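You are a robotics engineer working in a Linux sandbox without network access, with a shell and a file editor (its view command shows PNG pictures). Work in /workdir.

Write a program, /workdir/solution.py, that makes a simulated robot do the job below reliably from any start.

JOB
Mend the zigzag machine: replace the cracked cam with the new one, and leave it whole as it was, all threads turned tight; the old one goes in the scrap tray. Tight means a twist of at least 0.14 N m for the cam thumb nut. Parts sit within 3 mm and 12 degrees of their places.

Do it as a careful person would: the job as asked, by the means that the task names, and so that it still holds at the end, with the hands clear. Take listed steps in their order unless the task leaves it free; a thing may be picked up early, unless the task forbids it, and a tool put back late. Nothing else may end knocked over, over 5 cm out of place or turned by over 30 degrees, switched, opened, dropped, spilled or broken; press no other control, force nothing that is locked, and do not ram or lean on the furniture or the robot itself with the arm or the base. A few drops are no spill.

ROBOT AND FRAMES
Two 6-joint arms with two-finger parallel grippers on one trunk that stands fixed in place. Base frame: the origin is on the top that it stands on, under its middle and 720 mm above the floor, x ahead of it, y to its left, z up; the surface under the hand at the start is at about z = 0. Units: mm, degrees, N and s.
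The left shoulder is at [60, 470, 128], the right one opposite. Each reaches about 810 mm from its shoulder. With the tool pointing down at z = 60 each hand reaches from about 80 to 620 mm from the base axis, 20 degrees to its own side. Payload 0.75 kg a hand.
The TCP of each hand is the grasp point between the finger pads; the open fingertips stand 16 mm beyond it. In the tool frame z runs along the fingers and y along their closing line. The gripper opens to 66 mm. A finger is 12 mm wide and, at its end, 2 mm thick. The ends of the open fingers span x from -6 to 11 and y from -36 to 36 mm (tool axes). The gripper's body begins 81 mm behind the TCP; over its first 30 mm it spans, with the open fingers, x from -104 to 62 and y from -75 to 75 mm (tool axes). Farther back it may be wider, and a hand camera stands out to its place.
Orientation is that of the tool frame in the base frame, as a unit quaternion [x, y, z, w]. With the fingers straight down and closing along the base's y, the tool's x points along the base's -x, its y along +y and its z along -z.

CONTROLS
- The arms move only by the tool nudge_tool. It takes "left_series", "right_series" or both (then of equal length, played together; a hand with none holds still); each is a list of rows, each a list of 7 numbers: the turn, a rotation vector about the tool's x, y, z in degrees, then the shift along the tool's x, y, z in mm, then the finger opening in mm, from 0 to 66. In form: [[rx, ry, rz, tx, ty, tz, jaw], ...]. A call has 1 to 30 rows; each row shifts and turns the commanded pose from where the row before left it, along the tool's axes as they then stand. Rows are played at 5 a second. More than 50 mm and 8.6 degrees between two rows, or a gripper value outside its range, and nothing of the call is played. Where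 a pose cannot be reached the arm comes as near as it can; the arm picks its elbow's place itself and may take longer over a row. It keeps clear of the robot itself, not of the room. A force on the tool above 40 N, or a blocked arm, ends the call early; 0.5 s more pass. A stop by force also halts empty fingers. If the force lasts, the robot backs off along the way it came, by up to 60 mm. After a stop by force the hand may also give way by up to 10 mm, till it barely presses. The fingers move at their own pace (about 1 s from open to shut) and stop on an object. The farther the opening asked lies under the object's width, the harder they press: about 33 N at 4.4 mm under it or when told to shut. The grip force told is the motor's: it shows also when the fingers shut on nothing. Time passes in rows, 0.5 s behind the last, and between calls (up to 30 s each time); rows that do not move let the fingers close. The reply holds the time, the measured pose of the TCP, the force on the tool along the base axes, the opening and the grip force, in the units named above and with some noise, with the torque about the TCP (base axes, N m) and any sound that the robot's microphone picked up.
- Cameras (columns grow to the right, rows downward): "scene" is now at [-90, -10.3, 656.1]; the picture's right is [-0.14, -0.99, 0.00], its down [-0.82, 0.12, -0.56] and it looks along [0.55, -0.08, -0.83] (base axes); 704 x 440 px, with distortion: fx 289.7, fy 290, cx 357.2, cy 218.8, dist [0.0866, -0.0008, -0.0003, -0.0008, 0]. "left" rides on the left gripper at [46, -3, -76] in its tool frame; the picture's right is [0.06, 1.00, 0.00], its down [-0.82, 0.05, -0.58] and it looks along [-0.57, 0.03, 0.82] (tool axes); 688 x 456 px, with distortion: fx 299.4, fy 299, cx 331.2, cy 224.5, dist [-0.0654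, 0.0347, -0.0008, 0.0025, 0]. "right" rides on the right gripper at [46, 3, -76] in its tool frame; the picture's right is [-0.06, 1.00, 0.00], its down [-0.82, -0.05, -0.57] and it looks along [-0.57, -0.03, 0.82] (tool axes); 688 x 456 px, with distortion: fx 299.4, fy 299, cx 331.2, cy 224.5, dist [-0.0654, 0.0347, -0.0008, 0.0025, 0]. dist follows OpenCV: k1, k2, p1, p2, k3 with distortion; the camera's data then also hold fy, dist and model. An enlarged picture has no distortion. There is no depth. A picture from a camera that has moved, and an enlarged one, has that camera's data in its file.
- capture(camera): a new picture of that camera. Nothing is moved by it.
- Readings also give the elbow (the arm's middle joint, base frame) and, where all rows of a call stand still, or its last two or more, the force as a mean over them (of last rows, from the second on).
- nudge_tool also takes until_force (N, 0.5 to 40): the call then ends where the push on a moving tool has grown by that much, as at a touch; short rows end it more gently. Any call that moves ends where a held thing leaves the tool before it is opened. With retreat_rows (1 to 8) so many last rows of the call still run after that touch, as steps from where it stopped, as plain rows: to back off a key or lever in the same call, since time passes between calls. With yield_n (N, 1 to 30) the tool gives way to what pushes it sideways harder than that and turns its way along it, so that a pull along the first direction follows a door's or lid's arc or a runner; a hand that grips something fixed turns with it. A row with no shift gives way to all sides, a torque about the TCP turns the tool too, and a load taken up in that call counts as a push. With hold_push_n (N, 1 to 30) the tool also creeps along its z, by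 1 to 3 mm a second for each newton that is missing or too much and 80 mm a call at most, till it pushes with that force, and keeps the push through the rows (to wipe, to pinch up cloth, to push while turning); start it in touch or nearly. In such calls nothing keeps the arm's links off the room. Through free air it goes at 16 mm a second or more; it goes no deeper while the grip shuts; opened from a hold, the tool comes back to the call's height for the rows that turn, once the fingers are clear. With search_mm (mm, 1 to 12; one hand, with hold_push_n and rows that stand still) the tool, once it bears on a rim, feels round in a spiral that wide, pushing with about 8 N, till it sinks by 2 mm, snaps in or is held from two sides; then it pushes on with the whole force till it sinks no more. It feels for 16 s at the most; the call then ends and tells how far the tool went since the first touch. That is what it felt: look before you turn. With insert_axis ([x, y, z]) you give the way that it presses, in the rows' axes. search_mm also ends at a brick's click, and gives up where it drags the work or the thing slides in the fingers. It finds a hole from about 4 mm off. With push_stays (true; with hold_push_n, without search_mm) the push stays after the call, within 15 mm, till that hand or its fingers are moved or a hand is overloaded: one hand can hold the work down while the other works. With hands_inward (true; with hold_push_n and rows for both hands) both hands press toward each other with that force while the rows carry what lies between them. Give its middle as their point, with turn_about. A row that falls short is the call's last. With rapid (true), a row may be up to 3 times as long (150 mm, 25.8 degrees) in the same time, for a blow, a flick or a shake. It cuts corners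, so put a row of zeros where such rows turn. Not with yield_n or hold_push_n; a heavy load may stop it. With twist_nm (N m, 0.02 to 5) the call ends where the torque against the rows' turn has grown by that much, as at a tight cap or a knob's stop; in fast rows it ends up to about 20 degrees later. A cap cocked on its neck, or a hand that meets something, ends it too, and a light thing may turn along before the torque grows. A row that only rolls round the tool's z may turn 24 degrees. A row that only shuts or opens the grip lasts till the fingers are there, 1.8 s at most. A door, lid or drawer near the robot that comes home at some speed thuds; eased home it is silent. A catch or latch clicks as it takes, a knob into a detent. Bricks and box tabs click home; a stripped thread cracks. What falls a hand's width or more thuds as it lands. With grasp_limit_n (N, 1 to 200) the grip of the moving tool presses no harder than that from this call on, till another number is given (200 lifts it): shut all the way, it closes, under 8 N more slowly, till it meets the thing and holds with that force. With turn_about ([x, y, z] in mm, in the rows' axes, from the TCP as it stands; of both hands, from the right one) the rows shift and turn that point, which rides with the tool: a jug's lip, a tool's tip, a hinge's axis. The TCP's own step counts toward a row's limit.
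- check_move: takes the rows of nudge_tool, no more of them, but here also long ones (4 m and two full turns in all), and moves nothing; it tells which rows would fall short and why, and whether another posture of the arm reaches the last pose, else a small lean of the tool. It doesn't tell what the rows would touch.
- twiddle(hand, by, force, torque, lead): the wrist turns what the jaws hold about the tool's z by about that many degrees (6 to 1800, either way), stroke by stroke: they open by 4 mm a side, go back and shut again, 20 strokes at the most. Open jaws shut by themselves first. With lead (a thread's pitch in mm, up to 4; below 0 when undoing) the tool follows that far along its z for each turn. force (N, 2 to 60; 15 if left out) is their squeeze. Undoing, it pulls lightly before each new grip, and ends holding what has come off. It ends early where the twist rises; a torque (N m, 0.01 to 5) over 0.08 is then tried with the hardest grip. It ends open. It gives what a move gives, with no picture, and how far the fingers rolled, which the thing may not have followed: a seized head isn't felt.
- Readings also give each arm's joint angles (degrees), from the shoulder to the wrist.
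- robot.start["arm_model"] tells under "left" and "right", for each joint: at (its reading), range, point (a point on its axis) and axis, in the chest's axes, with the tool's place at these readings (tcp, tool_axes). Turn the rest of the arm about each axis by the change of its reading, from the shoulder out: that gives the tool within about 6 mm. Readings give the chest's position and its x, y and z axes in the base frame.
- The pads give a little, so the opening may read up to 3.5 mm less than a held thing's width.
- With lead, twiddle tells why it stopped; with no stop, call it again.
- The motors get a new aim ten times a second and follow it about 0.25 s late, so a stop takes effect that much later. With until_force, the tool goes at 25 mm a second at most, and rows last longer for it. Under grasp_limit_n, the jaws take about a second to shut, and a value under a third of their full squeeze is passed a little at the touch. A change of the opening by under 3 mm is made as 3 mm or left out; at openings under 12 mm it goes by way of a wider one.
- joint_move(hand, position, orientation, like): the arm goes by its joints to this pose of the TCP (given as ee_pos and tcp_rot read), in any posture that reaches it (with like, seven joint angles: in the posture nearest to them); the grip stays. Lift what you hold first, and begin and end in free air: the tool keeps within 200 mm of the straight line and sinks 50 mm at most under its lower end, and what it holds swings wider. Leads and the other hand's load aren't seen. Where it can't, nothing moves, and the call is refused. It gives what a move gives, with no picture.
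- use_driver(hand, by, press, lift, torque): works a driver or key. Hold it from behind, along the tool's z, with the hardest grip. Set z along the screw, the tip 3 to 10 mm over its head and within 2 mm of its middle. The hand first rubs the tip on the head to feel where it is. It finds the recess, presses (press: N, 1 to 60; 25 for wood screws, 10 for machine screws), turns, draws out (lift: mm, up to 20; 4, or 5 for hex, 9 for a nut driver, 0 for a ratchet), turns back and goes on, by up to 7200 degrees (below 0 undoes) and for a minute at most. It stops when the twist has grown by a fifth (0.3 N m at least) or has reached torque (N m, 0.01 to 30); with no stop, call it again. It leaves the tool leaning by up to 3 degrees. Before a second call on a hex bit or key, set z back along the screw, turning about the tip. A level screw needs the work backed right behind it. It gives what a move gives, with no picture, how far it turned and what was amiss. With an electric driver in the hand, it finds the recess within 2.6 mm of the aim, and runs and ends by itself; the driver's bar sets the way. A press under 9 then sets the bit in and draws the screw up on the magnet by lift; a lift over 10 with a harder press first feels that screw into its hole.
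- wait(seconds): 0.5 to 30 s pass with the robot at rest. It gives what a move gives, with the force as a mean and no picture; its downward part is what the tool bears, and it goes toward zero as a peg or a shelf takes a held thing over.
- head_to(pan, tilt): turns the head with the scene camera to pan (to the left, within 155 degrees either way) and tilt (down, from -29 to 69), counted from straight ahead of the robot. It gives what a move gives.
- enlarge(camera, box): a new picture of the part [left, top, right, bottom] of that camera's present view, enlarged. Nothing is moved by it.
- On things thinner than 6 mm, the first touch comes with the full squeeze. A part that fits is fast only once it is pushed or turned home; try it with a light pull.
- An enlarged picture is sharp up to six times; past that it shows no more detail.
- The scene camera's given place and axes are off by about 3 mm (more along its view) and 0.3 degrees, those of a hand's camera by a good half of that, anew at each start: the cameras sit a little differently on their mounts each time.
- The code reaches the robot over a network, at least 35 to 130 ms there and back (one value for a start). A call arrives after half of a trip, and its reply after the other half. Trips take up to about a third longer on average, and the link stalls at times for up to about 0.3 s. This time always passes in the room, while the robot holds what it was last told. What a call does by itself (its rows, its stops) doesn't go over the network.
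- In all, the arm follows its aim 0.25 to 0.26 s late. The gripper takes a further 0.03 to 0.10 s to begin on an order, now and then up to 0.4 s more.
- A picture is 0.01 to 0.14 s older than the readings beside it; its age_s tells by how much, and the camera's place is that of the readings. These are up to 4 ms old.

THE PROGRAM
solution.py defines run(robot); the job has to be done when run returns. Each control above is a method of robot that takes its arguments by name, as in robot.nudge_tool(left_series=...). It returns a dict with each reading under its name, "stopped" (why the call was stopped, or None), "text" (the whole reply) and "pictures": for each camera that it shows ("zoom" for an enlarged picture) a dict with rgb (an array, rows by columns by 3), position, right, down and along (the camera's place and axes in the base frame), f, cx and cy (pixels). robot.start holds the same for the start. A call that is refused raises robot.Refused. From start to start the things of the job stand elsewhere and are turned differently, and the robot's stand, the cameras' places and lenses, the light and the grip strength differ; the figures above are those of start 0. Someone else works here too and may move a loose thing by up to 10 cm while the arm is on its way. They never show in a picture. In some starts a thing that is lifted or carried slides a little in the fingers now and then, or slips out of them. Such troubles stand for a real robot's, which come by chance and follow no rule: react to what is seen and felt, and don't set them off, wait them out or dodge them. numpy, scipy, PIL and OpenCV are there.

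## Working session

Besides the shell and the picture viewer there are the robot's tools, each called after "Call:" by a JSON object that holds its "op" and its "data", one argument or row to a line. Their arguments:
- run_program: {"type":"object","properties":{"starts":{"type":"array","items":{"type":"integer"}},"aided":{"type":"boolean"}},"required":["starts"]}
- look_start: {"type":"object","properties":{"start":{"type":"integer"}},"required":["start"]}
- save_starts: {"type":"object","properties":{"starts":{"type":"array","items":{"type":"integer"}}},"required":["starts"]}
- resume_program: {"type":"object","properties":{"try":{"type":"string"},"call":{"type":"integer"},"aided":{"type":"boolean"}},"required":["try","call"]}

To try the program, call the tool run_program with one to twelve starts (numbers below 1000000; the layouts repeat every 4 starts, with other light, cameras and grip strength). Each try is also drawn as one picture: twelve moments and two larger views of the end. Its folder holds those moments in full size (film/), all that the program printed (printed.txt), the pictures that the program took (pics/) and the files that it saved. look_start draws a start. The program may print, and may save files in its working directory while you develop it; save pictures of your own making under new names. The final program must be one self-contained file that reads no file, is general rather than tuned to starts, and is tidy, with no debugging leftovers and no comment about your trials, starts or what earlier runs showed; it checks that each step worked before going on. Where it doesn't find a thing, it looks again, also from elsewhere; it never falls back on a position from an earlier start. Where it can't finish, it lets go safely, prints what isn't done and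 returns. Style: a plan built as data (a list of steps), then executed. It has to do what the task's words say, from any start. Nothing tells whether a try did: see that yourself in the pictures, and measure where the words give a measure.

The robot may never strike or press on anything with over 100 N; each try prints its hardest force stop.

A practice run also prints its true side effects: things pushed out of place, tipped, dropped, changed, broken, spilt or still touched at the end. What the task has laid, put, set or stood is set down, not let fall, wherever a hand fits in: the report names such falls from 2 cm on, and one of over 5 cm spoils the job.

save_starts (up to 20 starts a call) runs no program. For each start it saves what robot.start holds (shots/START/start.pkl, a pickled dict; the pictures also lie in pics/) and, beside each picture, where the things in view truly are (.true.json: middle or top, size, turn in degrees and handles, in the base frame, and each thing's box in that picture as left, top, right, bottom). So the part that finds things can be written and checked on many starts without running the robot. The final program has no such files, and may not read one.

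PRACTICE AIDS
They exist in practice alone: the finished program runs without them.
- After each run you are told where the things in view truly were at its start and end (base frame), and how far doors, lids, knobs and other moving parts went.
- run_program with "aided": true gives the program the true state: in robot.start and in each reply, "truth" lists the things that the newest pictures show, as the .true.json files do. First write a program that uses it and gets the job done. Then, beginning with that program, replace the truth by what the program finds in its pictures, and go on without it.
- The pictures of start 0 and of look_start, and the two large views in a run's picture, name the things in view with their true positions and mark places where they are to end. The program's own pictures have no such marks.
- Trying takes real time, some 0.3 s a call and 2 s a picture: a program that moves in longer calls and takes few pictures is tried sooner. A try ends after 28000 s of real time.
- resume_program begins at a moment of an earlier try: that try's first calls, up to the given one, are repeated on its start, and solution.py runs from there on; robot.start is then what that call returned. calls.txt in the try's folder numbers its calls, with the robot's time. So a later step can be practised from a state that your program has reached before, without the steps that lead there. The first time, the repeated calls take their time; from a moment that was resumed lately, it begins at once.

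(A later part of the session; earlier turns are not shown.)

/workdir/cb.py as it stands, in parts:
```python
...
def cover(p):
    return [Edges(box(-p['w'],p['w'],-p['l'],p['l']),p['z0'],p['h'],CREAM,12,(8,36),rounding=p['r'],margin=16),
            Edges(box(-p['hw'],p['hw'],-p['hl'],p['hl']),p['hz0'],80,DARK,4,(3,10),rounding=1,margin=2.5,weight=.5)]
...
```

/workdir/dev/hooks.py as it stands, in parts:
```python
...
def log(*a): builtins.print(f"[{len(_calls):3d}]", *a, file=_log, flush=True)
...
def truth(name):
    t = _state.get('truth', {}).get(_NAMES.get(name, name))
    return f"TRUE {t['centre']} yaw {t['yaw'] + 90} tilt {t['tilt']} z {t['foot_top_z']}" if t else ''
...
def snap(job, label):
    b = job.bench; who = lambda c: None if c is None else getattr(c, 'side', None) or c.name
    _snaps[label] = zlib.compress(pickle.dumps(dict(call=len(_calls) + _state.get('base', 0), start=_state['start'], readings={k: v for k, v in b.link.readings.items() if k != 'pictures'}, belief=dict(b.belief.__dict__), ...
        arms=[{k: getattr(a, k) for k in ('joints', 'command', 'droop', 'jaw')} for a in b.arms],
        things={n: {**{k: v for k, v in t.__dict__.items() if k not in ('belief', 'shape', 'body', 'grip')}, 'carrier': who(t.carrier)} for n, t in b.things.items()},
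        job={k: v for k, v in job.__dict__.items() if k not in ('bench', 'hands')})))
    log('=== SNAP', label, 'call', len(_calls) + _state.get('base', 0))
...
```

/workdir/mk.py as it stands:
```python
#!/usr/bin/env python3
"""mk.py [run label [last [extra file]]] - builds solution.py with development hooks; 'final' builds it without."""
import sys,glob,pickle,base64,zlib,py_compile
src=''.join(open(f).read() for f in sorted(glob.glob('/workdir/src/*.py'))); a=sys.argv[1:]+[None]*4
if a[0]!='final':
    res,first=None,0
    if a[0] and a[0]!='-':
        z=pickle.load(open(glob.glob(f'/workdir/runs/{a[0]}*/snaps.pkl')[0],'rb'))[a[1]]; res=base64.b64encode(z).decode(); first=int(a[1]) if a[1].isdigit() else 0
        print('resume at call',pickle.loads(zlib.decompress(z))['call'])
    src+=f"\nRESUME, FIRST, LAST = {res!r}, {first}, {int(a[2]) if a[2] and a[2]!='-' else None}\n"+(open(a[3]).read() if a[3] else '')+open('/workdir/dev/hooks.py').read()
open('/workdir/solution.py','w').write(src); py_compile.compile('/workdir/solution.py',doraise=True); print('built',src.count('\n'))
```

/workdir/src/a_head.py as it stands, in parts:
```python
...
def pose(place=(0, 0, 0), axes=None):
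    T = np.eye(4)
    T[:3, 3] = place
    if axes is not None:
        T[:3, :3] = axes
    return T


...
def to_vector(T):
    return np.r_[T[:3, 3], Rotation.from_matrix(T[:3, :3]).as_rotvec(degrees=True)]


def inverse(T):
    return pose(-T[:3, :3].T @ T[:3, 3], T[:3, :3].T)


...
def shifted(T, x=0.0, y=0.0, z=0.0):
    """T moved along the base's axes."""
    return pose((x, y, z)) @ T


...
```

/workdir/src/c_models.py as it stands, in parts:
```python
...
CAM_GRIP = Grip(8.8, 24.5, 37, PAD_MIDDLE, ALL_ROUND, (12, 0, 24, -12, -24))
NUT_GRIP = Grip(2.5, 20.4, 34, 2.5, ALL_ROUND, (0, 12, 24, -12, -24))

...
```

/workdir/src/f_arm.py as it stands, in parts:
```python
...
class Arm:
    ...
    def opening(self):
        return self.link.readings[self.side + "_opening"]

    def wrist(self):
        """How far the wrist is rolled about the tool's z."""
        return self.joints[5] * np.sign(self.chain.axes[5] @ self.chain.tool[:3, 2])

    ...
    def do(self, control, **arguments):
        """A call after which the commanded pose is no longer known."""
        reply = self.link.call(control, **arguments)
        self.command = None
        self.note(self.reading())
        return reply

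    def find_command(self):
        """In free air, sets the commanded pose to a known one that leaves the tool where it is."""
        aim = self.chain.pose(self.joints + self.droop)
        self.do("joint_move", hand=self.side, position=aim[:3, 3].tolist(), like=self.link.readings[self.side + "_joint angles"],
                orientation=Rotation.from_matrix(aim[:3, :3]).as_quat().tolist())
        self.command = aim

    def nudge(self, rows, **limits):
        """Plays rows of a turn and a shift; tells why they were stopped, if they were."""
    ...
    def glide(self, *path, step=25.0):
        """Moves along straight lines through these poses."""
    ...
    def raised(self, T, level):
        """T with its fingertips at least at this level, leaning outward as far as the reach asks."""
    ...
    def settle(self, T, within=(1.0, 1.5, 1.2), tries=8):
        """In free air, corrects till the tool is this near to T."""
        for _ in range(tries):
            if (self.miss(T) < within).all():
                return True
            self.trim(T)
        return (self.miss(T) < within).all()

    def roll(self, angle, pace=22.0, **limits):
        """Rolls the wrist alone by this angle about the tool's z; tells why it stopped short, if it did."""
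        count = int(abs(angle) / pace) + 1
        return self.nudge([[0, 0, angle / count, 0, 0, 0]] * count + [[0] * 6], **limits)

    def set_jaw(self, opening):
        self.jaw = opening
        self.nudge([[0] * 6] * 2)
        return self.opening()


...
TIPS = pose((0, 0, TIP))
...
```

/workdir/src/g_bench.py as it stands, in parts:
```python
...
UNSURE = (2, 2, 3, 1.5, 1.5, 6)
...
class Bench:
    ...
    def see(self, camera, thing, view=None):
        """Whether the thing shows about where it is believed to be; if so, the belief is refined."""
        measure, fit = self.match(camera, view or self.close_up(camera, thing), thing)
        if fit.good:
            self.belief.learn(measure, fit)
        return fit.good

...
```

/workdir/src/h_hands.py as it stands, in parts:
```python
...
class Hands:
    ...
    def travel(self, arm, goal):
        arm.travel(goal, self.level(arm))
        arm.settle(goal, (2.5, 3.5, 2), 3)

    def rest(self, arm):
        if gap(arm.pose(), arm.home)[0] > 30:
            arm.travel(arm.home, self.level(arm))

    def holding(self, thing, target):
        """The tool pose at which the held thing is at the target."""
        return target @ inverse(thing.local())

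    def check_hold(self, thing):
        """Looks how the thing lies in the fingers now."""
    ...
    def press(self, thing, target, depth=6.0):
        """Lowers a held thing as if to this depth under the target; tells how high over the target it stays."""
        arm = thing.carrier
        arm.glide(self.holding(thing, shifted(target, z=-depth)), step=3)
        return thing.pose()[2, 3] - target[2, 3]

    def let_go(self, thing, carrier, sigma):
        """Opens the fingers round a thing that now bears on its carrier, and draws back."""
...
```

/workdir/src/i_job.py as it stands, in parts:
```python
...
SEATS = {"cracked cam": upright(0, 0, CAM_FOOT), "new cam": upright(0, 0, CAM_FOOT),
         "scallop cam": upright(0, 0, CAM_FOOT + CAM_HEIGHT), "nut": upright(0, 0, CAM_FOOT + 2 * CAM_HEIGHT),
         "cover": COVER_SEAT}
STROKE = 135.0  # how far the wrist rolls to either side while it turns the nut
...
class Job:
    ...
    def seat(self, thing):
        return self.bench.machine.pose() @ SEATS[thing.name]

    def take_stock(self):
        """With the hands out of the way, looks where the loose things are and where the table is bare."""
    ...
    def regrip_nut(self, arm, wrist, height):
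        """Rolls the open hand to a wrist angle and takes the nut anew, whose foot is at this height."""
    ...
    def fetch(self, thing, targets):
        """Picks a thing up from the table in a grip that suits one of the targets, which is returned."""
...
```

```bash
cd /workdir && cat runs/019_start3/log.txt | grep -v trim | cut -c1-260
```

```text
[  0] resumed: clock 576.0 576.1 [193.4, 1.8, 254.7] [193.3, 1.8, 254.7]
[  1]   l set_jaw t=577 tips [194.    4.2 236.1] [34] {} -> 33.6 T [0.0, 0.1, 0.08] q [  75   28   45   -2  105 -136] F [-0.1, -4.5, 2.0] jaw 33.6/0.0
[  2]   l roll t=581 tips [195.2   4.4 237.5] [-271.] {} -> None T [0.07, -0.04, -0.11] q [ 75  28  45  -2 105 135] F [0.7, -4.9, 3.0] jaw 33.6/0.0
[  3]   l set_jaw t=582 tips [194.2   4.4 237.4] [0] {} -> 20.7 T [0.17, -0.03, -0.08] q [ 75  28  45  -2 105 135] F [1.4, -7.0, 6.8] jaw 20.7/32.6
[  4]   l roll t=588 tips [192.1   4.1 237. ] [270.] {'twist_nm': 0.15} -> None T [0.02, 0.17, 0.1] q [  75   28   45   -2  105 -135] F [-0.2, -6.4, 3.7] jaw 20.7/32.5
[  4] TRUE [195.0, 5.0, 239.0] yaw 90.0 tilt 0 z [233.0, 245.0]
[  5]   l set_jaw t=589 tips [193.4   3.8 236.2] [34] {} -> 33.6 T [0.02, 0.08, 0.1] q [  75   28   45   -2  105 -135] F [2.2, -11.1, 5.5] jaw 33.6/0.1
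[  6]   l roll t=593 tips [194.1   4.5 236.7] [-270.] {} -> None T [-0.08, -0.04, -0.1] q [ 75  28  44  -2 105 134] F [-2.7, 8.7, -5.5] jaw 33.6/0.0
[  7]   l set_jaw t=594 tips [194.4   4.7 238. ] [0] {} -> 20.7 T [-0.16, -0.2, -0.04] q [ 75  28  44  -2 106 135] F [-4.2, 12.2, -2.9] jaw 20.7/33.1
[  7] === SNAP last call 410
[  8] 0 wrist -130.2 torque -0.137 jaw 20.7 [194.56   4.58 237.86] TRUE [195.0, 5.0, 239.0] yaw 86.0 tilt 0 z [233.0, 245.0]
[  9] 1 wrist -125.1 torque -0.160 jaw 20.7 [194.69   4.61 237.85] TRUE [195.0, 5.0, 239.0] yaw 81.0 tilt 0 z [233.0, 245.0]
[ 10] 2 wrist -120.3 torque -0.129 jaw 20.7 [194.76   4.51 237.86] TRUE [195.0, 5.0, 239.0] yaw 76.0 tilt 0 z [233.0, 245.0]
[ 11] 3 wrist -115.2 torque -0.092 jaw 20.7 [194.87   4.39 237.86] TRUE [195.0, 5.0, 239.0] yaw 71.0 tilt 0 z [233.0, 245.0]
[ 12] 4 wrist -110.2 torque -0.092 jaw 20.7 [194.85   4.22 237.66] TRUE [195.0, 5.0, 239.0] yaw 66.0 tilt 0 z [233.0, 245.0]
[ 13] 5 wrist -105.3 torque -0.074 jaw 20.7 [194.89   4.11 237.64] TRUE [195.0, 5.0, 239.0] yaw 61.0 tilt 0 z [233.0, 245.0]
[ 14] 6 wrist -100.0 torque -0.102 jaw 20.7 [194.96   3.87 237.55] TRUE [195.0, 5.0, 239.0] yaw 55.0 tilt 0 z [233.0, 245.0]
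[ 15] 7 wrist -95.2 torque -0.168 jaw 20.7 [195.1    3.79 237.53] TRUE [195.0, 5.0, 239.0] yaw 51.0 tilt 0 z [233.0, 245.0]
[ 16] 8 wrist -90.2 torque -0.092 jaw 20.7 [195.07   3.68 237.54] TRUE [195.0, 5.0, 239.0] yaw 45.0 tilt 0 z [233.0, 245.0]
[ 17] 9 wrist -85.3 torque -0.142 jaw 20.7 [195.08   3.56 237.64] TRUE [195.0, 5.0, 239.0] yaw 41.0 tilt 0 z [233.0, 245.0]
[ 18] 10 wrist -79.9 torque -0.107 jaw 20.7 [195.08   3.46 237.63] TRUE [195.0, 5.0, 239.0] yaw 35.0 tilt 0 z [233.0, 245.0]
[ 19] 11 wrist -75.2 torque -0.111 jaw 20.7 [195.2    3.26 237.63] TRUE [195.0, 5.0, 239.0] yaw 31.0 tilt 0 z [233.0, 245.0]
[ 20] 12 wrist -70.1 torque -0.080 jaw 20.7 [195.1    3.12 237.62] TRUE [195.0, 5.0, 239.0] yaw 25.0 tilt 0 z [233.0, 245.0]
[ 21] 13 wrist -65.2 torque -0.156 jaw 20.7 [194.98   2.73 237.53] TRUE [195.0, 5.0, 239.0] yaw 20.0 tilt 0 z [233.0, 245.0]
[ 22] 14 wrist -60.0 torque -0.138 jaw 20.7 [194.99   2.62 237.53] TRUE [195.0, 5.0, 239.0] yaw 15.0 tilt 0 z [233.0, 245.0]
[ 23] 15 wrist -55.2 torque -0.111 jaw 20.7 [194.87   2.53 237.54] TRUE [195.0, 5.0, 239.0] yaw 10.0 tilt 0 z [233.0, 245.0]
[ 24] 16 wrist -50.1 torque -0.136 jaw 20.7 [194.77   2.28 237.43] TRUE [195.0, 5.0, 239.0] yaw 5.0 tilt 0 z [233.0, 245.0]
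[ 25] 17 wrist -45.2 torque -0.113 jaw 20.7 [194.8    2.21 237.42] TRUE [195.0, 5.0, 239.0] yaw 0.0 tilt 0 z [233.0, 245.0]
[ 26] 18 wrist -40.3 torque -0.083 jaw 20.7 [194.56   2.28 237.33] TRUE [195.0, 5.0, 239.0] yaw -5.0 tilt 0 z [233.0, 245.0]
[ 27] 19 wrist -35.5 torque -0.063 jaw 20.7 [194.48   2.17 237.33] TRUE [195.0, 5.0, 239.0] yaw -10.0 tilt 0 z [233.0, 245.0]
[ 28] 20 wrist -30.4 torque -0.064 jaw 20.7 [194.38   2.1  237.33] TRUE [195.0, 5.0, 239.0] yaw -15.0 tilt 0 z [233.0, 245.0]
[ 29] 21 wrist -25.2 torque -0.074 jaw 20.7 [194.19   1.99 237.32] TRUE [195.0, 5.0, 239.0] yaw -20.0 tilt 0 z [233.0, 245.0]
[ 30] 22 wrist -20.1 torque -0.134 jaw 20.4 [194.08   1.88 237.33] TRUE [195.0, 5.0, 239.0] yaw -25.0 tilt 0 z [233.0, 245.0]
[ 31] 23 wrist -15.5 torque -0.064 jaw 20.4 [194.05   1.95 237.44] TRUE [195.0, 5.0, 239.0] yaw -30.0 tilt 0 z [233.0, 245.0]
[ 32] 24 wrist -10.2 torque -0.152 jaw 20.4 [193.85   1.98 237.44] TRUE [195.0, 5.0, 239.0] yaw -35.0 tilt 0 z [233.0, 245.0]
[ 33] 25 wrist -5.4 torque -0.105 jaw 20.4 [193.75   1.87 237.44] TRUE [195.0, 5.0, 239.0] yaw -40.0 tilt 0 z [233.0, 245.0]
[ 34] 26 wrist -0.7 torque -0.114 jaw 20.4 [193.68   1.88 237.43] TRUE [195.0, 5.0, 239.0] yaw -45.0 tilt 0 z [233.0, 245.0]
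[ 35] 27 wrist 4.7 torque -0.124 jaw 20.4 [193.45   1.6  237.24] TRUE [195.0, 5.0, 239.0] yaw -50.0 tilt 0 z [233.0, 245.0]
[ 36] 28 wrist 10.0 torque -0.062 jaw 20.4 [193.33   1.61 237.26] TRUE [195.0, 5.0, 239.0] yaw -55.0 tilt 0 z [233.0, 245.0]
[ 37] 29 wrist 15.1 torque -0.122 jaw 20.4 [193.15   1.63 237.25] TRUE [195.0, 5.0, 239.0] yaw -60.0 tilt 0 z [233.0, 245.0]
[ 38] 30 wrist 20.1 torque -0.026 jaw 20.4 [193.02   1.65 237.16] TRUE [195.0, 5.0, 239.0] yaw -65.0 tilt 0 z [233.0, 245.0]
[ 39] 31 wrist 24.9 torque -0.066 jaw 20.4 [192.91   1.67 237.17] TRUE [195.0, 5.0, 239.0] yaw -70.0 tilt 0 z [233.0, 245.0]
[ 40] 32 wrist 29.9 torque -0.133 jaw 20.4 [192.91   1.76 237.27] TRUE [195.0, 5.0, 239.0] yaw -75.0 tilt 0 z [233.0, 245.0]
[ 41] 33 wrist 35.0 torque -0.116 jaw 20.4 [192.72   1.73 237.26] TRUE [195.0, 5.0, 239.0] yaw -80.0 tilt 0 z [233.0, 245.0]
[ 42] 34 wrist 39.9 torque -0.157 jaw 20.7 [192.57   1.82 237.18] TRUE [195.0, 5.0, 239.0] yaw -85.0 tilt 0 z [233.0, 245.0]
[ 43] 35 wrist 44.7 torque -0.166 jaw 20.7 [192.5    1.93 237.17] TRUE [195.0, 5.0, 239.0] yaw -90.0 tilt 0 z [233.0, 245.0]
[ 44] 36 wrist 49.7 torque -0.273 jaw 20.7 [192.49   2.15 237.18] TRUE [195.0, 5.0, 239.0] yaw 266.0 tilt 0 z [233.0, 245.0]
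[ 45] 37 wrist 54.7 torque -0.351 jaw 20.7 [192.57   2.6  237.29] TRUE [195.0, 5.0, 239.0] yaw 264.0 tilt 0 z [233.0, 245.0]
[ 46] 38 wrist 59.4 torque -0.349 jaw 20.7 [193.11   3.17 237.28] TRUE [195.0, 5.0, 239.0] yaw 263.0 tilt 0 z [233.0, 245.0]
[ 47] 39 wrist 64.7 torque -0.280 jaw 20.7 [193.63   3.73 237.08] TRUE [195.0, 5.0, 239.0] yaw 263.0 tilt 0 z [233.0, 245.0]
[ 48] 40 wrist 69.8 torque -0.201 jaw 20.7 [193.7    3.7  237.09] TRUE [195.0, 5.0, 239.0] yaw 263.0 tilt 0 z [233.0, 245.0]
[ 49] 41 wrist 74.7 torque -0.143 jaw 20.4 [193.94   3.69 236.96] TRUE [195.0, 5.0, 239.0] yaw 263.0 tilt 0 z [233.0, 245.0]
[ 50] 42 wrist 79.5 torque -0.300 jaw 20.4 [194.78   3.8  236.95] TRUE [195.0, 5.0, 239.0] yaw 263.0 tilt 0 z [233.0, 245.0]
[ 51] 43 wrist 84.6 torque -0.329 jaw 20.4 [195.16   3.8  236.96] TRUE [195.0, 5.0, 239.0] yaw 262.0 tilt 0 z [233.0, 245.0]
[ 52] 44 wrist 89.9 torque -0.279 jaw 20.4 [195.56   3.67 236.85] TRUE [195.0, 5.0, 239.0] yaw 262.0 tilt 0 z [233.0, 245.0]
[ 53] 45 wrist 94.8 torque -0.188 jaw 20.4 [196.3    3.6  237.12] TRUE [195.0, 5.0, 239.0] yaw 262.0 tilt 0 z [233.0, 245.0]
[ 54] 46 wrist 99.8 torque -0.308 jaw 20.4 [196.61   3.5  237.12] TRUE [195.0, 5.0, 239.0] yaw 262.0 tilt 0 z [233.0, 245.0]
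[ 55] 47 wrist 104.9 torque -0.107 jaw 20.1 [197.52   3.26 237.01] TRUE [195.0, 5.0, 239.0] yaw 262.0 tilt 0 z [233.0, 245.0]
[ 56] 48 wrist 109.8 torque -0.246 jaw 19.8 [198.42   2.79 237.  ] TRUE [195.0, 5.0, 239.0] yaw 262.0 tilt 0 z [233.0, 245.0]
[ 57] 49 wrist 114.4 torque -0.275 jaw 19.5 [199.04   1.99 236.89] TRUE [195.0, 5.0, 239.0] yaw 262.0 tilt 0 z [233.0, 245.0]
[ 58] 50 wrist 119.6 torque -0.290 jaw 19.2 [199.85   1.34 236.98] TRUE [195.0, 5.0, 239.0] yaw 262.0 tilt 0 z [233.0, 245.0]
[ 59] 51 wrist 124.6 torque -0.234 jaw 18.3 [200.59   0.16 237.06] TRUE [195.0, 5.0, 239.0] yaw 262.0 tilt 0 z [233.0, 245.0]
[ 60] 52 wrist 129.5 torque -0.295 jaw 17.4 [201.14  -0.63 236.93] TRUE [195.0, 5.0, 239.0] yaw 262.0 tilt 0 z [233.0, 245.0]
[ 60] cpu 0.56867703
```

```bash
cd /workdir && grep -h "nut by" runs/015_start3/log.txt | head -3 | cut -c1-250; for r in runs/*/log.txt; do echo $r $(grep -o "jaw [12][0-9.]*/[0-9.]*" $r | head -2); done; cat > /tmp/x.py <<'E'
def tq(arm):
    R = arm.link.readings; return float(np.dot(R[arm.side + '_torque'], arm.pose()[:3, 2]))
def experiment(robot):
    job = Job(robot); bench, hands, nut, machine = job.bench, job.hands, job.bench.nut, job.bench.machine
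    arm = bench.arms[0]
    arm.roll(2 * STROKE, twist_nm=.15); log(truth('nut'))
    for s in (.5, .5, .5, .5, 2, 2, 2, 2):
        c = arm.command; arm.do('wait', seconds=s); arm.command = c; log('wait', s, tq(arm))
    nut.grip = nut.grip._replace(ahead=3.5)
    for n in range(2):
        job.regrip_nut(arm, -20, 233); bench.see(arm.camera, nut); log(inverse(arm.pose()) @ nut.pose()[:, 3], truth('nut'))
        for k in range(12):
            arm.nudge([[0, 0, 2, 0, 0, 0]] + [[0] * 6] * 1)
            log(k, f"wrist {arm.wrist():.1f} torque {tq(arm):.3f} jaw {arm.opening()}", (arm.pose() @ TIPS)[:3, 3], truth('nut'))
    arm.set_jaw(34); arm.glide(arm.raised(arm.pose(), 275)); arm.do('wait', seconds=10); bench.see(arm.camera, nut)
    nut.anchor = SEATS['nut']
    snap(job, 'tight')
E
./mk.py 019 last - /tmp/x.py
```

```text
[ 49]   see#18 nut by left: ok  sup 0.89 n 39 sh [0.82 1.  ] step [ 0.1  0.2  0.1 -0.1  0.1  0. ] m2 0.2 -> [194.8   2.3 232.9] yaw -0.0 tilt 0.1 TRUE [195.0, 5.0, 239.0] yaw 0.0 tilt 0 z [233.0, 245.0]
[ 52]   see#20 nut by left: ok  sup 0.84 n 37 sh [0.75 1.  ] step [-0.  -0.2 -0.   0.   0.1 -0. ] m2 0.3 -> [194.8   2.3 232.9] yaw -0.0 tilt 0.1 TRUE [195.0, 5.0, 239.0] yaw 0.0 tilt 0 z [233.0, 245.0]
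[ 57]   see#22 nut by left: ok  sup 0.95 n 42 sh [0.93 1.  ] step [ 0.1 -0.   0.1 -0.   0.1  0. ] m2 0.1 -> [194.8   2.2 232.9] yaw -0.0 tilt 0.2 TRUE [195.0, 5.0, 239.0] yaw 0.0 tilt 0 z [233.0, 245.0]
runs/007_start2/log.txt
runs/008_start0/log.txt jaw 13.7/33.1 jaw 13.7/33.2
runs/009_start0/log.txt
runs/010_start0/log.txt
runs/011_start0/log.txt
runs/012_start1/log.txt jaw 13.5/33.2 jaw 13.5/32.7
runs/013_start1/log.txt jaw 13.5/32.9 jaw 13.5/33.6
runs/014_start0/log.txt jaw 13.7/33.0 jaw 13.7/33.0
runs/015_start3/log.txt jaw 13.5/33.2 jaw 13.5/33.2
runs/016_start3/log.txt jaw 20.4/33.0 jaw 20.4/32.7
runs/017_start3/log.txt jaw 20.4/33.3 jaw 20.4/32.7
runs/018_start3/log.txt jaw 20.4/32.8 jaw 20.4/33.2
runs/019_start3/log.txt jaw 20.7/32.6 jaw 20.7/32.5
resume at call 410
built 1402
```

Call:
{"op": "resume_program", "data": {
  "try": "019_start3",
  "call": 410,
  "aided": true
}}

```text
start 3: the program ran to its end; ended at 669 s after 55 calls; force stops 0; side effects: none; picture: runs/020_start3/film.png
truly, at the start (base frame, mm): new cam middle [165.0, 320.0, 8.0], turned -65.0 degrees; top cover middle [195.0, 57.0, 230.0], turned -90.0 degrees; scrap tray top [145.0, -260.0, 4.0], turned -90.0 degrees; leaflet middle [427.0, -336.0, 133.0], turned -93.0 degrees; fabric bolt middle [360.0, -800.0, 203.0], turned -91.0 degrees; scrap tray middle [145.0, -260.0, 13.0], turned -90.0 degrees
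truly, at the end (base frame, mm): new cam middle [195.0, 5.0, 209.0], turned -90.0 degrees; scallop cam middle [195.0, 5.0, 225.0], turned -90.0 degrees; top cover middle [526.0, 435.0, 40.0], turned -74.0 degrees; cam thumb nut middle [195.0, 5.0, 239.0], turned 172.0 degrees; cracked cam middle [149.0, -256.0, 12.0], turned -110.0 degrees; scrap tray top [145.0, -260.0, 4.0], turned -90.0 degrees; zigzag machine middle [195.0, 55.0, 122.0], turned -90.0 degrees; leaflet middle [427.0, -336.0, 133.0], turned -93.0 degrees; fabric bolt middle [360.0, -800.0, 203.0], turned -91.0 degrees; scrap tray middle [145.0, -260.0, 13.0], turned -90.0 degrees
```

```bash
cd /workdir && cat runs/020_start3/log.txt | cut -c1-260
```

```text
[  0] resumed: clock 593.9 593.9 [195.5, 2.4, 256.2] [195.4, 2.3, 255.8]
[  1] STOPPED nudge_tool stopped in row 10 (left hand): the torque grew by the amount asked; the commanded pose is now the measured one
[  1] NOTE nudge_tool {'twist_nm': 0.15} | stopped in row 10 (left hand): the torque grew by the amount asked; the commanded pose is now the measured one
[  1]   l roll t=599 tips [192.5   2.4 237.2] [270.] {'twist_nm': 0.15} -> stopped in row 10 (left hand): the torque grew by the amount asked; the commanded pose is now the measured one T [0.2, -0.03, -0.27] q [ 75  28  44  -2 105 -52] F [0.4, -0.5, 0.4] jaw 2
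[  1] TRUE [195.0, 5.0, 239.0] yaw 263.0 tilt 0 z [233.0, 245.0]
[  2] wait 0.5 0.22138547725206195
[  3] wait 0.5 0.1613990012855395
[  4] wait 0.5 0.13082262576672116
[  5] wait 0.5 0.11110287804612906
[  6] wait 2 0.10111894035546506
[  7] wait 2 0.12166433550498702
[  8] wait 2 0.10121377735302296
[  9] wait 2 0.0917103477516443
[ 10]   l set_jaw t=614 tips [192.5   2.4 237.2] [34] {} -> 33.6 T [0.07, -0.02, -0.02] q [ 75  28  45  -2 105 -51] F [0.0, -2.1, 1.4] jaw 33.6/0.0
[ 11]   l roll t=616 tips [192.5   1.4 237.2] [-71.] {} -> None T [-0.08, -0.05, -0.09] q [ 75  28  44  -2 105  20] F [0.4, -1.0, -0.2] jaw 33.6/0.0
[ 12]   l trim t=617 tips [194.9   0.9 236.5] miss [-0.5  1.   0.5] [-1.6 -0.5  0.2] q [ 75  28  45  -2 105  20] F [0.1, 2.5, 2.0] jaw 33.6/0.0
[ 13]   l trim t=618 tips [195.1   0.4 236.3] miss [-0.2  0.5  0.3] [-1.8 -0.7  0.2] q [ 75  28  45  -2 104  20] F [-1.0, 1.7, 1.8] jaw 33.6/0.0
[ 14]   l trim t=619 tips [195.1   0.4 236.2] miss [-0.3  0.6  0.2] [-1.7 -0.6  0.2] q [ 75  28  45  -2 104  20] F [-0.4, 2.5, 1.3] jaw 33.6/0.0
[ 15]   l trim t=620 tips [195.6  -1.6 233.7] miss [ 0.3 -1.5 -2.3] [-1.9 -0.6  0.2] q [ 75  28  45  -2 104  20] F [1.5, -4.0, 3.3] jaw 33.6/0.2
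[ 16]   l trim t=622 tips [195.    0.3 234. ] miss [-0.3  0.5 -2. ] [-1.4 -0.5  0.3] q [ 75  28  45  -2 104  20] F [0.0, -1.2, -1.4] jaw 33.6/0.1
[ 17]   l set_jaw t=623 tips [195.3   0.2 234.7] [0] {} -> 20.7 T [0.14, -0.02, 0.02] q [ 75  28  45  -2 104  20] F [1.0, -5.4, 1.1] jaw 20.7/33.0
[ 18]   see#0 nut by left: ok  sup 0.94 n 33 sh [0.95 0.94] step [ 0.5 -0.2 -0.1 -0.1  0.   0.1] m2 0.1 -> [193.4   2.9 233.5] yaw -0.1 tilt 0.3 TRUE [195.0, 5.0, 239.0] yaw 263.0 tilt 0 z [233.0, 245.0]
[ 18] [ 3.34  0.15 17.86  1.  ] TRUE [195.0, 5.0, 239.0] yaw 263.0 tilt 0 z [233.0, 245.0]
[ 19] 0 wrist -18.4 torque -0.205 jaw 20.7 [194.6    0.55 234.82] TRUE [195.0, 5.0, 239.0] yaw 263.0 tilt 0 z [233.0, 245.0]
[ 20] 1 wrist -16.2 torque -0.221 jaw 20.7 [194.62   0.22 234.81] TRUE [195.0, 5.0, 239.0] yaw 263.0 tilt 0 z [233.0, 245.0]
[ 21] 2 wrist -14.7 torque -0.233 jaw 20.7 [194.51   0.31 234.81] TRUE [195.0, 5.0, 239.0] yaw 263.0 tilt 0 z [233.0, 245.0]
[ 22] 3 wrist -12.8 torque -0.283 jaw 20.7 [194.3    0.34 234.62] TRUE [195.0, 5.0, 239.0] yaw 263.0 tilt 0 z [233.0, 245.0]
[ 23] 4 wrist -10.6 torque -0.319 jaw 20.4 [194.32   0.05 234.62] TRUE [195.0, 5.0, 239.0] yaw 263.0 tilt 0 z [233.0, 245.0]
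[ 24] 5 wrist -8.8 torque -0.310 jaw 20.4 [194.01  -0.06 234.72] TRUE [195.0, 5.0, 239.0] yaw 263.0 tilt 0 z [233.0, 245.0]
[ 25] 6 wrist -6.7 torque -0.297 jaw 20.1 [193.93  -0.15 234.72] TRUE [195.0, 5.0, 239.0] yaw 263.0 tilt 0 z [233.0, 245.0]
[ 26] 7 wrist -4.8 torque -0.332 jaw 20.4 [193.82  -0.26 234.72] TRUE [195.0, 5.0, 239.0] yaw 263.0 tilt 0 z [233.0, 245.0]
[ 27] 8 wrist -2.7 torque -0.300 jaw 20.4 [193.74  -0.35 234.72] TRUE [195.0, 5.0, 239.0] yaw 263.0 tilt 0 z [233.0, 245.0]
[ 28] 9 wrist -0.8 torque -0.273 jaw 20.4 [193.55  -0.38 234.71] TRUE [195.0, 5.0, 239.0] yaw 263.0 tilt 0 z [233.0, 245.0]
[ 29] 10 wrist 1.4 torque -0.272 jaw 20.4 [193.77  -0.47 234.7 ] TRUE [195.0, 5.0, 239.0] yaw 263.0 tilt 0 z [233.0, 245.0]
[ 30] 11 wrist 3.4 torque -0.317 jaw 20.4 [193.64  -0.47 234.72] TRUE [195.0, 5.0, 239.0] yaw 263.0 tilt 0 z [233.0, 245.0]
[ 31]   l set_jaw t=636 tips [194.9  -1.  232.6] [34] {} -> 34.2 T [0.12, -0.04, 0.13] q [ 75  28  45  -2 104  -4] F [3.4, -14.7, 5.5] jaw 34.2/0.1
[ 32]   l roll t=637 tips [194.5   0.7 234. ] [-24.] {} -> None T [-0.07, -0.02, -0.14] q [ 75  28  45  -2 104  20] F [-2.0, 9.2, -6.3] jaw 34.2/0.1
[ 33]   l trim t=638 tips [196.2  -1.4 235.1] miss [ 0.9 -1.3 -0.9] [-1.9 -0.7  0.5] q [ 75  28  44  -2 104  20] F [0.0, 4.4, -2.9] jaw 34.2/0.0
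[ 34]   l trim t=639 tips [195.3   1.  235.3] miss [ 0.   1.2 -0.7] [-1.3 -0.5  0.3] q [ 75  28  44  -2 105  20] F [-2.3, 9.2, -6.2] jaw 34.2/0.1
[ 35]   l trim t=640 tips [196.1  -1.8 236.5] miss [ 0.7 -1.7  0.5] [-2.1 -0.6  0.3] q [ 75  28  44  -2 104  20] F [1.3, -6.7, 4.7] jaw 34.2/0.1
[ 36]   l trim t=642 tips [193.9   0.4 234.2] miss [-1.4  0.5 -1.8] [-1.2 -0.1  0.1] q [ 75  29  44  -2 105  20] F [-3.2, 10.3, -4.1] jaw 34.2/0.1
[ 37]   l trim t=643 tips [195.8  -1.3 235.7] miss [ 0.4 -1.2 -0.3] [-1.7 -0.6  0.2] q [ 75  29  44  -2 105  20] F [2.9, -4.1, 1.6] jaw 34.2/0.0
[ 38]   l set_jaw t=644 tips [195.7  -1.  235.7] [0] {} -> 20.7 T [-0.03, -0.1, -0.04] q [ 75  29  44  -2 104  20] F [-0.8, 5.7, -0.4] jaw 20.7/33.1
[ 39]   see#1 nut by left: ok  sup 1.00 n 35 sh [1. 1.] step [ 0.2  0.1  0.2 -0.1  0.   0. ] m2 0.0 -> [193.4   2.9 233.4] yaw -0.1 tilt 0.3 TRUE [195.0, 5.0, 239.0] yaw 263.0 tilt 0 z [233.0, 245.0]
[ 39] [ 5.03  0.16 18.65  1.  ] TRUE [195.0, 5.0, 239.0] yaw 263.0 tilt 0 z [233.0, 245.0]
[ 40] 0 wrist -18.4 torque -0.215 jaw 20.7 [195.31  -1.03 235.43] TRUE [195.0, 5.0, 239.0] yaw 263.0 tilt 0 z [233.0, 245.0]
[ 41] 1 wrist -16.3 torque -0.203 jaw 20.7 [195.14  -0.98 235.43] TRUE [195.0, 5.0, 239.0] yaw 262.0 tilt 0 z [233.0, 245.0]
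[ 42] 2 wrist -14.3 torque -0.240 jaw 20.7 [195.14  -1.3  235.43] TRUE [195.0, 5.0, 239.0] yaw 262.0 tilt 0 z [233.0, 245.0]
[ 43] 3 wrist -12.4 torque -0.253 jaw 20.7 [194.83  -1.26 235.74] TRUE [195.0, 5.0, 239.0] yaw 262.0 tilt 0 z [233.0, 245.0]
[ 44] 4 wrist -10.2 torque -0.331 jaw 20.4 [194.65  -1.3  235.74] TRUE [195.0, 5.0, 239.0] yaw 262.0 tilt 0 z [233.0, 245.0]
[ 45] 5 wrist -8.3 torque -0.344 jaw 20.4 [194.54  -1.51 235.74] TRUE [195.0, 5.0, 239.0] yaw 262.0 tilt 0 z [233.0, 245.0]
[ 46] 6 wrist -6.3 torque -0.327 jaw 20.1 [194.33  -1.53 235.75] TRUE [195.0, 5.0, 239.0] yaw 262.0 tilt 0 z [233.0, 245.0]
[ 47] 7 wrist -4.1 torque -0.371 jaw 20.4 [194.23  -1.44 235.87] TRUE [195.0, 5.0, 239.0] yaw 262.0 tilt 0 z [233.0, 245.0]
[ 48] 8 wrist -2.1 torque -0.319 jaw 20.4 [194.15  -1.88 235.86] TRUE [195.0, 5.0, 239.0] yaw 262.0 tilt 0 z [233.0, 245.0]
[ 49] 9 wrist -0.2 torque -0.283 jaw 20.4 [194.17  -2.21 235.65] TRUE [195.0, 5.0, 239.0] yaw 262.0 tilt 0 z [233.0, 245.0]
[ 50] 10 wrist 1.6 torque -0.274 jaw 20.4 [193.96  -2.33 235.65] TRUE [195.0, 5.0, 239.0] yaw 262.0 tilt 0 z [233.0, 245.0]
[ 51] 11 wrist 3.7 torque -0.355 jaw 20.1 [193.88  -2.71 235.75] TRUE [195.0, 5.0, 239.0] yaw 262.0 tilt 0 z [233.0, 245.0]
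[ 52]   l set_jaw t=657 tips [194.5  -2.6 235.7] [34] {} -> 34.2 T [-0.01, -0.07, 0.09] q [ 75  29  43  -2 105  -4] F [0.7, -5.5, 3.2] jaw 34.2/0.0
[ 53]   l glide t=658 tips [194.5  -0.6 275.5] miss [0.  2.  0.5] [0.3 0.  0.1] q [ 75  31  32  -2 111  -4] F [-2.2, 7.6, -4.1] jaw 34.2/0.0
[ 55]   see#2 nut by left: ok  sup 0.95 n 42 sh [0.93 1.  ] step [ 0.  -0.1  0.  -0.  -0.   0. ] m2 0.0 -> [193.4   2.9 233.4] yaw -0.1 tilt 0.3 TRUE [195.0, 5.0, 239.0] yaw 262.0 tilt 0 z [233.0, 245.0]
[ 55] === SNAP tight call 465
[ 55] cpu 1.3549591
```

```bash
cd /workdir && sed -i 's/^NUT_GRIP = Grip(2.5, 20.4, 34, 2.5,/NUT_GRIP = Grip(2.5, 20.4, 34, PAD_MIDDLE,/' src/c_models.py && cat > /tmp/x.py <<'E'
def experiment(robot):
    job = Job(robot); bench, hands, cover, machine = job.bench, job.hands, job.bench.cover, job.bench.machine
    bench.arms[0].find_command()
    job.take_stock()
    bench.see(bench.head, machine)
    job.fetch(cover, [job.seat(cover)])
    arm = cover.carrier
    hands.travel(arm, hands.holding(cover, shifted(job.seat(cover), z=70)))
    for z, within in ((70, (1.5, 3, 1)), (25, (1, 2, .7)), (12, (.6, 2, .4))):
        hands.check_hold(cover); bench.see(bench.head, cover); bench.see(bench.head, machine)
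        goal = hands.holding(cover, shifted(job.seat(cover), z=z))
        arm.glide(goal, step=6); arm.settle(goal, within)
    hands.check_hold(cover); bench.see(bench.head, cover)
    log('offset', to_vector(inverse(job.seat(cover)) @ cover.pose()))
    snap(job, 'over')
    log('press', hands.press(cover, job.seat(cover), 5), truth('cover'))
    hands.check_hold(cover); bench.see(bench.head, cover)
    log('offset', to_vector(inverse(job.seat(cover)) @ cover.pose()))
    hands.let_go(cover, machine, UNSURE)
    bench.see(arm.camera, cover); hands.rest(arm); bench.see(bench.head, cover)
    log('offset', to_vector(inverse(job.seat(cover)) @ cover.pose()))
E
./mk.py 020 tight - /tmp/x.py
```

```text
resume at call 465
built 1406
```

Call:
{"op": "resume_program", "data": {
  "try": "020_start3",
  "call": 465,
  "aided": true
}}

```text
start 3: the program ran to its end; ended at 740 s after 56 calls; force stops 0; side effects: none; picture: runs/021_start3/film.png
truly, at the start (base frame, mm): new cam middle [165.0, 320.0, 8.0], turned -65.0 degrees; top cover middle [195.0, 57.0, 230.0], turned -90.0 degrees; scrap tray top [145.0, -260.0, 4.0], turned -90.0 degrees; leaflet middle [427.0, -336.0, 133.0], turned -93.0 degrees; fabric bolt middle [360.0, -800.0, 203.0], turned -91.0 degrees; scrap tray middle [145.0, -260.0, 13.0], turned -90.0 degrees
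truly, at the end (base frame, mm): new cam middle [195.0, 5.0, 209.0], turned -90.0 degrees; scallop cam middle [195.0, 5.0, 225.0], turned -90.0 degrees; top cover middle [195.0, 57.0, 230.0], turned -90.0 degrees; cam thumb nut middle [195.0, 5.0, 239.0], turned 172.0 degrees; cracked cam middle [149.0, -256.0, 12.0], turned -110.0 degrees; scrap tray top [145.0, -260.0, 4.0], turned -90.0 degrees; leaflet middle [427.0, -336.0, 133.0], turned -93.0 degrees; fabric bolt middle [360.0, -800.0, 203.0], turned -91.0 degrees; scrap tray middle [145.0, -260.0, 13.0], turned -90.0 degrees
```

```bash
cd /workdir && cat runs/021_start3/log.txt | cut -c1-260
```

```text
[  0] resumed: clock 668.9 669.0 [195.6, -2.2, 293.9] [195.5, -2.1, 293.9]
[  2]   l glide t=676 tips [295.7 469.8 310.1] miss [-4.5 -0.6  2.6] [-0.3 -0.6 -0.3] q [  0 -21  92  -2 108   2] F [-3.9, -0.7, -4.9] jaw 34.2/0.0
[  3]   see#0 cover by scene: ok  sup 1.00 n 113 sh [1.   0.96] step [ 0.  0. -0.  0.  0.  0.] m2 0.1 -> [525.  431.5  -0.3] yaw 15.9 tilt 0.3 TRUE [526.0, 435.0, 40.0] yaw 16.0 tilt 0 z [0.0, 80.0]
[  4]   see#1 tray by scene: ok  sup 0.95 n 42 sh [0.95] step [ 0. -0. -0.  0.  0. -0.] m2 0.0 -> [ 143.4 -263.3    0.1] yaw -0.1 tilt 0.1 TRUE [145.0, -260.0, 13.0] yaw 0.0 tilt 0 z [0.0, 25.0]
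[  6]   see#2 machine by scene: ok  sup 0.95 n 91 sh [1.   0.89 1.  ] step [-0.  0. -0.  0.  0. -0.] m2 0.2 -> [193.2   2.7  -0.1] yaw -0.1 tilt 0.1 
[  6] choose cover ('left', 'az', -74, 'lean', 10, array([193.56,  55.3 , 189.87,  -0.14,   0.08])) cpu 0.0
[  7]   l glide t=682 tips [527.4 431.7 126.5] miss [1.2 3.4 1.8] [-0.3 -0.4 -0.1] q [  1  20  79   8  77 -73] F [-2.6, 0.5, 1.2] jaw 44.1/0.0
[  8]   l trim t=684 tips [526.  429.5 125.1] miss [-0.1  1.2  0.4] [-1.  -0.1  0.1] q [  1  20  80   8  77 -73] F [3.8, -0.1, 2.2] jaw 44.1/0.0
[  9]   see#3 cover by left: ok  sup 0.90 n 54 sh [1.   0.57] step [-1.2  2.  -1.9  0.4  0.1 -0.7] m2 3.3 -> [524.8 431.7  -0.3] yaw 15.8 tilt 0.3 TRUE [526.0, 435.0, 40.0] yaw 16.0 tilt 0 z [0.0, 80.0]
[ 10]   l glide t=686 tips [527.  430.9  94.5] miss [1.1 2.4 2.2] [-0.4 -0.4  0.3] q [  1  21  84   8  71 -74] F [0.3, 0.3, 3.2] jaw 44.1/0.0
[ 11]   l trim t=688 tips [526.1 430.2  94.3] miss [0.1 1.7 2. ] [-0.7 -0.2  0.1] q [  1  21  84   8  71 -74] F [-3.0, 0.6, 2.3] jaw 44.1/0.1
[ 12]   l trim t=689 tips [526.1 430.   94.2] miss [0.1 1.5 1.9] [-0.7 -0.2 -0. ] q [  1  21  84   8  71 -74] F [-1.8, -0.8, 1.5] jaw 44.1/0.1
[ 13]   l trim t=690 tips [526.1 429.8  94.1] miss [0.1 1.3 1.8] [-0.7 -0.2 -0. ] q [  1  21  84   8  71 -74] F [-0.5, -0.3, 1.3] jaw 44.1/0.1
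[ 14]   see#4 cover by left: ok  sup 0.91 n 56 sh [1.   0.65] step [ 0.1 -0.1 -0.3  0.  -0.1 -0.1] m2 0.7 -> [524.8 431.7  -0.3] yaw 15.8 tilt 0.3 TRUE [526.0, 435.0, 40.0] yaw 16.0 tilt 0 z [0.0, 80.0]
[ 15]   l glide t=692 tips [528.1 430.2  67.1] miss [2.2 1.7 1.9] [-0.3 -0.2  0.3] q [  1  23  86   8  67 -75] F [-0.5, 0.3, 3.6] jaw 44.1/0.0
[ 16]   l trim t=693 tips [526.9 429.6  66.7] miss [1.  1.1 1.5] [-0.4  0.1  0.2] q [  1  23  86   8  67 -75] F [3.5, -0.8, 1.3] jaw 44.1/0.0
[ 17]   l trim t=694 tips [526.1 429.3  66.5] miss [0.2 0.8 1.2] [-0.5  0.2  0.1] q [  1  23  87   8  67 -75] F [1.1, 0.5, 0.9] jaw 44.1/0.1
[ 18]   see#5 cover by left: ok  sup 0.94 n 55 sh [1.   0.77] step [-0.  -0.  -0.3 -0.  -0.  -0.1] m2 0.6 -> [524.7 431.7  -0.3] yaw 15.8 tilt 0.3 TRUE [526.0, 435.0, 40.0] yaw 16.0 tilt 0 z [0.0, 80.0]
[ 19]   l set_jaw t=696 tips [525.8 429.   66.8] [0] {} -> 13.5 T [0.07, 0.1, 0.08] q [  1  23  87   8  67 -75] F [-1.2, -0.5, 1.9] jaw 13.5/32.8
[ 20]   see#6 cover by left: ok  sup 0.92 n 30 sh [1.   0.75] step [ 0.3  0.3 -0.1 -0.   0.1  0.1] m2 0.2 -> [525.3 431.7  -0.4] yaw 15.9 tilt 0.3 TRUE [526.0, 435.0, 40.0] yaw 16.0 tilt 0 z [0.0, 80.0]
[ 21]   l glide t=698 tips [524.8 428.2  82.1] miss [-1.4 -0.5 -4.7] [-0.2  0.8 -0.5] q [  1  23  84   8  71 -75] F [1.5, -0.3, -7.2] jaw 13.5/34.0
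[ 23]   l glide t=707 tips [194.8  54.2 326.9] miss [ 1.6  1.9 -0.2] [ 0.3 -0.  -0.4] q [ 71  15  48   2 106 -16] F [4.2, -9.8, 5.8] jaw 13.5/33.3
[ 24]   see#7 cover by left: ok  sup 0.94 n 32 sh [1.   0.82] step [-0.   0.2  0.  -0.  -0.2 -0. ] m2 0.2 -> [195.2  57.1 259.8] yaw -0.6 tilt 0.2 TRUE [196.0, 59.0, 298.0] yaw -1.0 tilt 1 z [256.0, 340.0]
[ 25]   see#8 cover by scene: ok  sup 0.90 n 74 sh [0.9  0.82] step [-1.1  0.4 -2.2  0.5  0.1 -0.2] m2 1.1 -> [194.1  57.5 257.7] yaw -0.8 tilt 0.7 TRUE [196.0, 59.0, 298.0] yaw -1.0 tilt 1 z [256.0, 340.0]
[ 26]   see#9 machine by scene: ok  sup 0.95 n 61 sh [1.   0.92 1.  ] step [ 0.  0.  0.  0.  0. -0.] m2 0.2 -> [193.1   2.8  -0.1] yaw -0.1 tilt 0.1 
[ 27]   l glide t=709 tips [193.3  52.5 328.4] miss [-0.2  0.3  1.3] [-0.  -0.1 -0.1] q [ 71  15  48   2 106 -16] F [-1.1, 2.8, -8.0] jaw 13.5/33.4
[ 28]   see#10 cover by left: ok  sup 0.94 n 32 sh [1.   0.82] step [ 0.  0. -0. -0.  0.  0.] m2 0.0 -> [193.9  55.  261.1] yaw -0.3 tilt 0.2 TRUE [196.0, 57.0, 302.0] yaw 0.0 tilt 0 z [261.0, 342.0]
[ 29]   see#11 cover by scene: ok  sup 0.88 n 71 sh [0.89 0.73] step [ 0.2  0.   0.   0.  -0.2 -0.1] m2 0.3 -> [194.   55.  261.2] yaw -0.4 tilt 0.3 TRUE [196.0, 57.0, 302.0] yaw 0.0 tilt 0 z [261.0, 342.0]
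[ 30]   see#12 machine by scene: ok  sup 0.93 n 61 sh [1.   0.89 1.  ] step [ 0.  0.  0.  0.  0. -0.] m2 0.1 -> [193.1   2.8  -0. ] yaw -0.1 tilt 0.1 
[ 31]   l glide t=712 tips [192.   51.1 279.3] miss [-1.5 -1.1 -2.8] [ 0.3  0.3 -0.4] q [ 71  10  64   2  95 -16] F [4.7, -13.8, 5.1] jaw 13.5/33.2
[ 32]   l trim t=713 tips [192.2  52.9 279.5] miss [-1.3  0.8 -2.6] [ 0.7  0.2 -0.3] q [ 71  10  64   2  95 -16] F [-0.6, 0.4, -6.8] jaw 13.5/32.6
[ 33]   l trim t=714 tips [193.   51.4 282.5] miss [-0.5 -0.8  0.4] [-0.  -0.  -0.3] q [ 71  10  63   2  95 -16] F [0.9, -3.3, -4.9] jaw 13.5/32.9
[ 34]   see#13 cover by left: ok  sup 0.94 n 31 sh [1.   0.81] step [-0.1 -0.  -0.  -0.   0.1 -0.1] m2 0.0 -> [193.3  53.7 215.2] yaw -0.5 tilt 0.2 TRUE [195.0, 56.0, 256.0] yaw 0.0 tilt 0 z [215.0, 296.0]
[ 35]   see#14 cover by scene: ok  sup 0.92 n 71 sh [0.91 1.  ] step [ 0.1  0.1  0.3  0.  -0.2  0.1] m2 0.3 -> [193.4  53.8 215.5] yaw -0.4 tilt 0.1 TRUE [195.0, 56.0, 256.0] yaw 0.0 tilt 0 z [215.0, 296.0]
[ 36]   see#15 machine by scene: BAD sup 0.00 n 0 sh [0. 0. 0.] step [0. 0. 0. 0. 0. 0.] m2 0.0  
[ 37]   l glide t=717 tips [193.3  50.8 266.4] miss [-0.2 -1.4 -2.7] [ 0.3  0.2 -0.2] q [ 71  10  67   2  92 -17] F [3.1, -13.3, 4.2] jaw 13.5/33.0
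[ 38]   l trim t=719 tips [192.7  52.4 268.7] miss [-0.8  0.2 -0.5] [ 0.5  0.3 -0.3] q [ 71  10  67   2  93 -17] F [-1.4, 1.0, -7.6] jaw 13.5/32.7
[ 39]   l trim t=720 tips [193.8  51.6 269. ] miss [ 0.3 -0.6 -0.1] [ 0.3 -0.  -0.2] q [ 71  10  67   2  93 -17] F [0.1, -1.2, -3.3] jaw 13.5/32.1
[ 40]   l trim t=721 tips [193.4  51.5 269.1] miss [-0.2 -0.7  0. ] [ 0.3  0.2 -0.2] q [ 71  10  67   2  93 -17] F [1.1, -4.5, -1.7] jaw 13.5/33.7
[ 41]   l trim t=722 tips [193.6  53.2 268.9] miss [ 0.   1.1 -0.2] [0.8 0.1 0.1] q [ 71  10  67   2  93 -16] F [-1.5, 1.3, -5.5] jaw 13.5/33.1
[ 42]   l trim t=723 tips [192.9  51.6 269.4] miss [-0.6 -0.6  0.2] [ 0.2  0.2 -0.5] q [ 71  10  67   2  93 -17] F [-0.1, -4.3, -0.5] jaw 13.5/33.6
[ 43]   l trim t=724 tips [193.4  54.3 269.3] miss [-0.1  2.1  0.1] [ 0.9  0.2 -0.4] q [ 71  10  67   2  93 -17] F [-2.2, 6.4, -8.6] jaw 13.5/33.4
[ 44]   l trim t=726 tips [194.   52.4 269.5] miss [0.5 0.3 0.4] [ 0.4  0.1 -0. ] q [ 71  10  67   2  93 -17] F [-0.3, 1.7, -3.8] jaw 13.5/32.8
[ 45]   l trim t=727 tips [193.9  51.9 269.6] miss [ 0.4 -0.3  0.5] [0.3 0.  0. ] q [ 71  10  67   2  93 -17] F [0.6, -4.8, 0.9] jaw 13.5/33.0
[ 46]   see#16 cover by left: ok  sup 0.94 n 31 sh [1.   0.81] step [-0.1 -0.   0.  -0.   0.1 -0.1] m2 0.0 -> [194.1  55.  202.5] yaw -0.2 tilt 0.3 TRUE [196.0, 57.0, 242.0] yaw 0.0 tilt 0 z [202.0, 283.0]
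[ 47]   see#17 cover by scene: ok  sup 0.89 n 68 sh [0.88 1.  ] step [-0.1  0.   0.   0.  -0.1  0.1] m2 0.2 -> [194.1  55.  202.5] yaw -0.1 tilt 0.3 TRUE [196.0, 57.0, 242.0] yaw 0.0 tilt 0 z [202.0, 283.0]
[ 47] offset [ 0.6  -0.36 12.57  0.28  0.02 -0.01]
[ 47] === SNAP over call 512
[ 48]   l glide t=729 tips [192.8  51.9 257.9] miss [-0.8 -0.2  5.8] [-0.8  0.   0.1] q [ 71   8  71   2  89 -17] F [2.7, -8.6, 6.0] jaw 13.5/33.2
[ 48] press 0.7576102836986536 TRUE [195.0, 57.0, 231.0] yaw 0.0 tilt 0 z [190.0, 271.0]
[ 49]   see#18 cover by left: ok  sup 0.85 n 27 sh [1.   0.53] step [-0.   0.2 -0.1  1.1  0.  -0.2] m2 2.1 -> [192.9  53.8 190.6] yaw -0.1 tilt 0.3 TRUE [195.0, 57.0, 231.0] yaw 0.0 tilt 0 z [190.0, 271.0]
[ 50]   see#19 cover by scene: ok  sup 0.94 n 70 sh [0.94 1.  ] step [ 0.5  1.2  0.   0.1 -0.1  0.2] m2 3.1 -> [193.3  55.  190.6] yaw 0.1 tilt 0.4 TRUE [195.0, 57.0, 231.0] yaw 0.0 tilt 0 z [190.0, 271.0]
[ 50] offset [-0.1  -0.37  0.69  0.41 -0.15  0.21]
[ 51]   l glide t=731 tips [192.7  53.1 258.2] miss [-0.6  0.7  0.3] [0.2 0.2 0. ] q [ 71   8  71   2  89 -17] F [-1.9, 6.6, -9.0] jaw 13.5/33.2
[ 52]   l set_jaw t=732 tips [192.4  52.4 260.5] [44] {} -> 43.5 T [-0.1, -0.15, 0.05] q [ 71   8  71   2  89 -17] F [-1.8, 5.2, -5.0] jaw 43.5/0.1
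[ 53]   l glide t=734 tips [192.7  52.7 299.1] miss [0.3 0.3 3.5] [-0.4 -0.2 -0.4] q [ 71  10  60   3  97 -16] F [-3.5, 9.2, -7.5] jaw 43.5/0.1
[ 54]   see#20 cover by left: ok  sup 0.91 n 56 sh [1.   0.65] step [-0.1  1.1 -0.6 -0.   0.  -0. ] m2 0.3 -> [193.2  55.8 190.2] yaw 0.1 tilt 0.1 TRUE [195.0, 57.0, 230.0] yaw 0.0 tilt 0 z [190.0, 270.0]
[ 55]   l glide t=740 tips [298.7 468.2 310.9] miss [-1.5 -2.1  3.4] [-0.2 -0.9 -0.1] q [  1 -20  91  -2 108   3] F [-3.1, -2.1, -3.2] jaw 43.5/0.0
[ 56]   see#21 cover by scene: ok  sup 0.94 n 108 sh [0.93 1.  ] step [-0.1 -0.6 -0.5  0.  -0.2 -0.1] m2 1.0 -> [193.2  55.2 189.7] yaw -0.0 tilt 0.2 TRUE [195.0, 57.0, 230.0] yaw 0.0 tilt 0 z [190.0, 270.0]
[ 56] offset [-0.28 -0.08 -0.19 -0.03 -0.23  0.08]
[ 56] cpu 5.44857947
```

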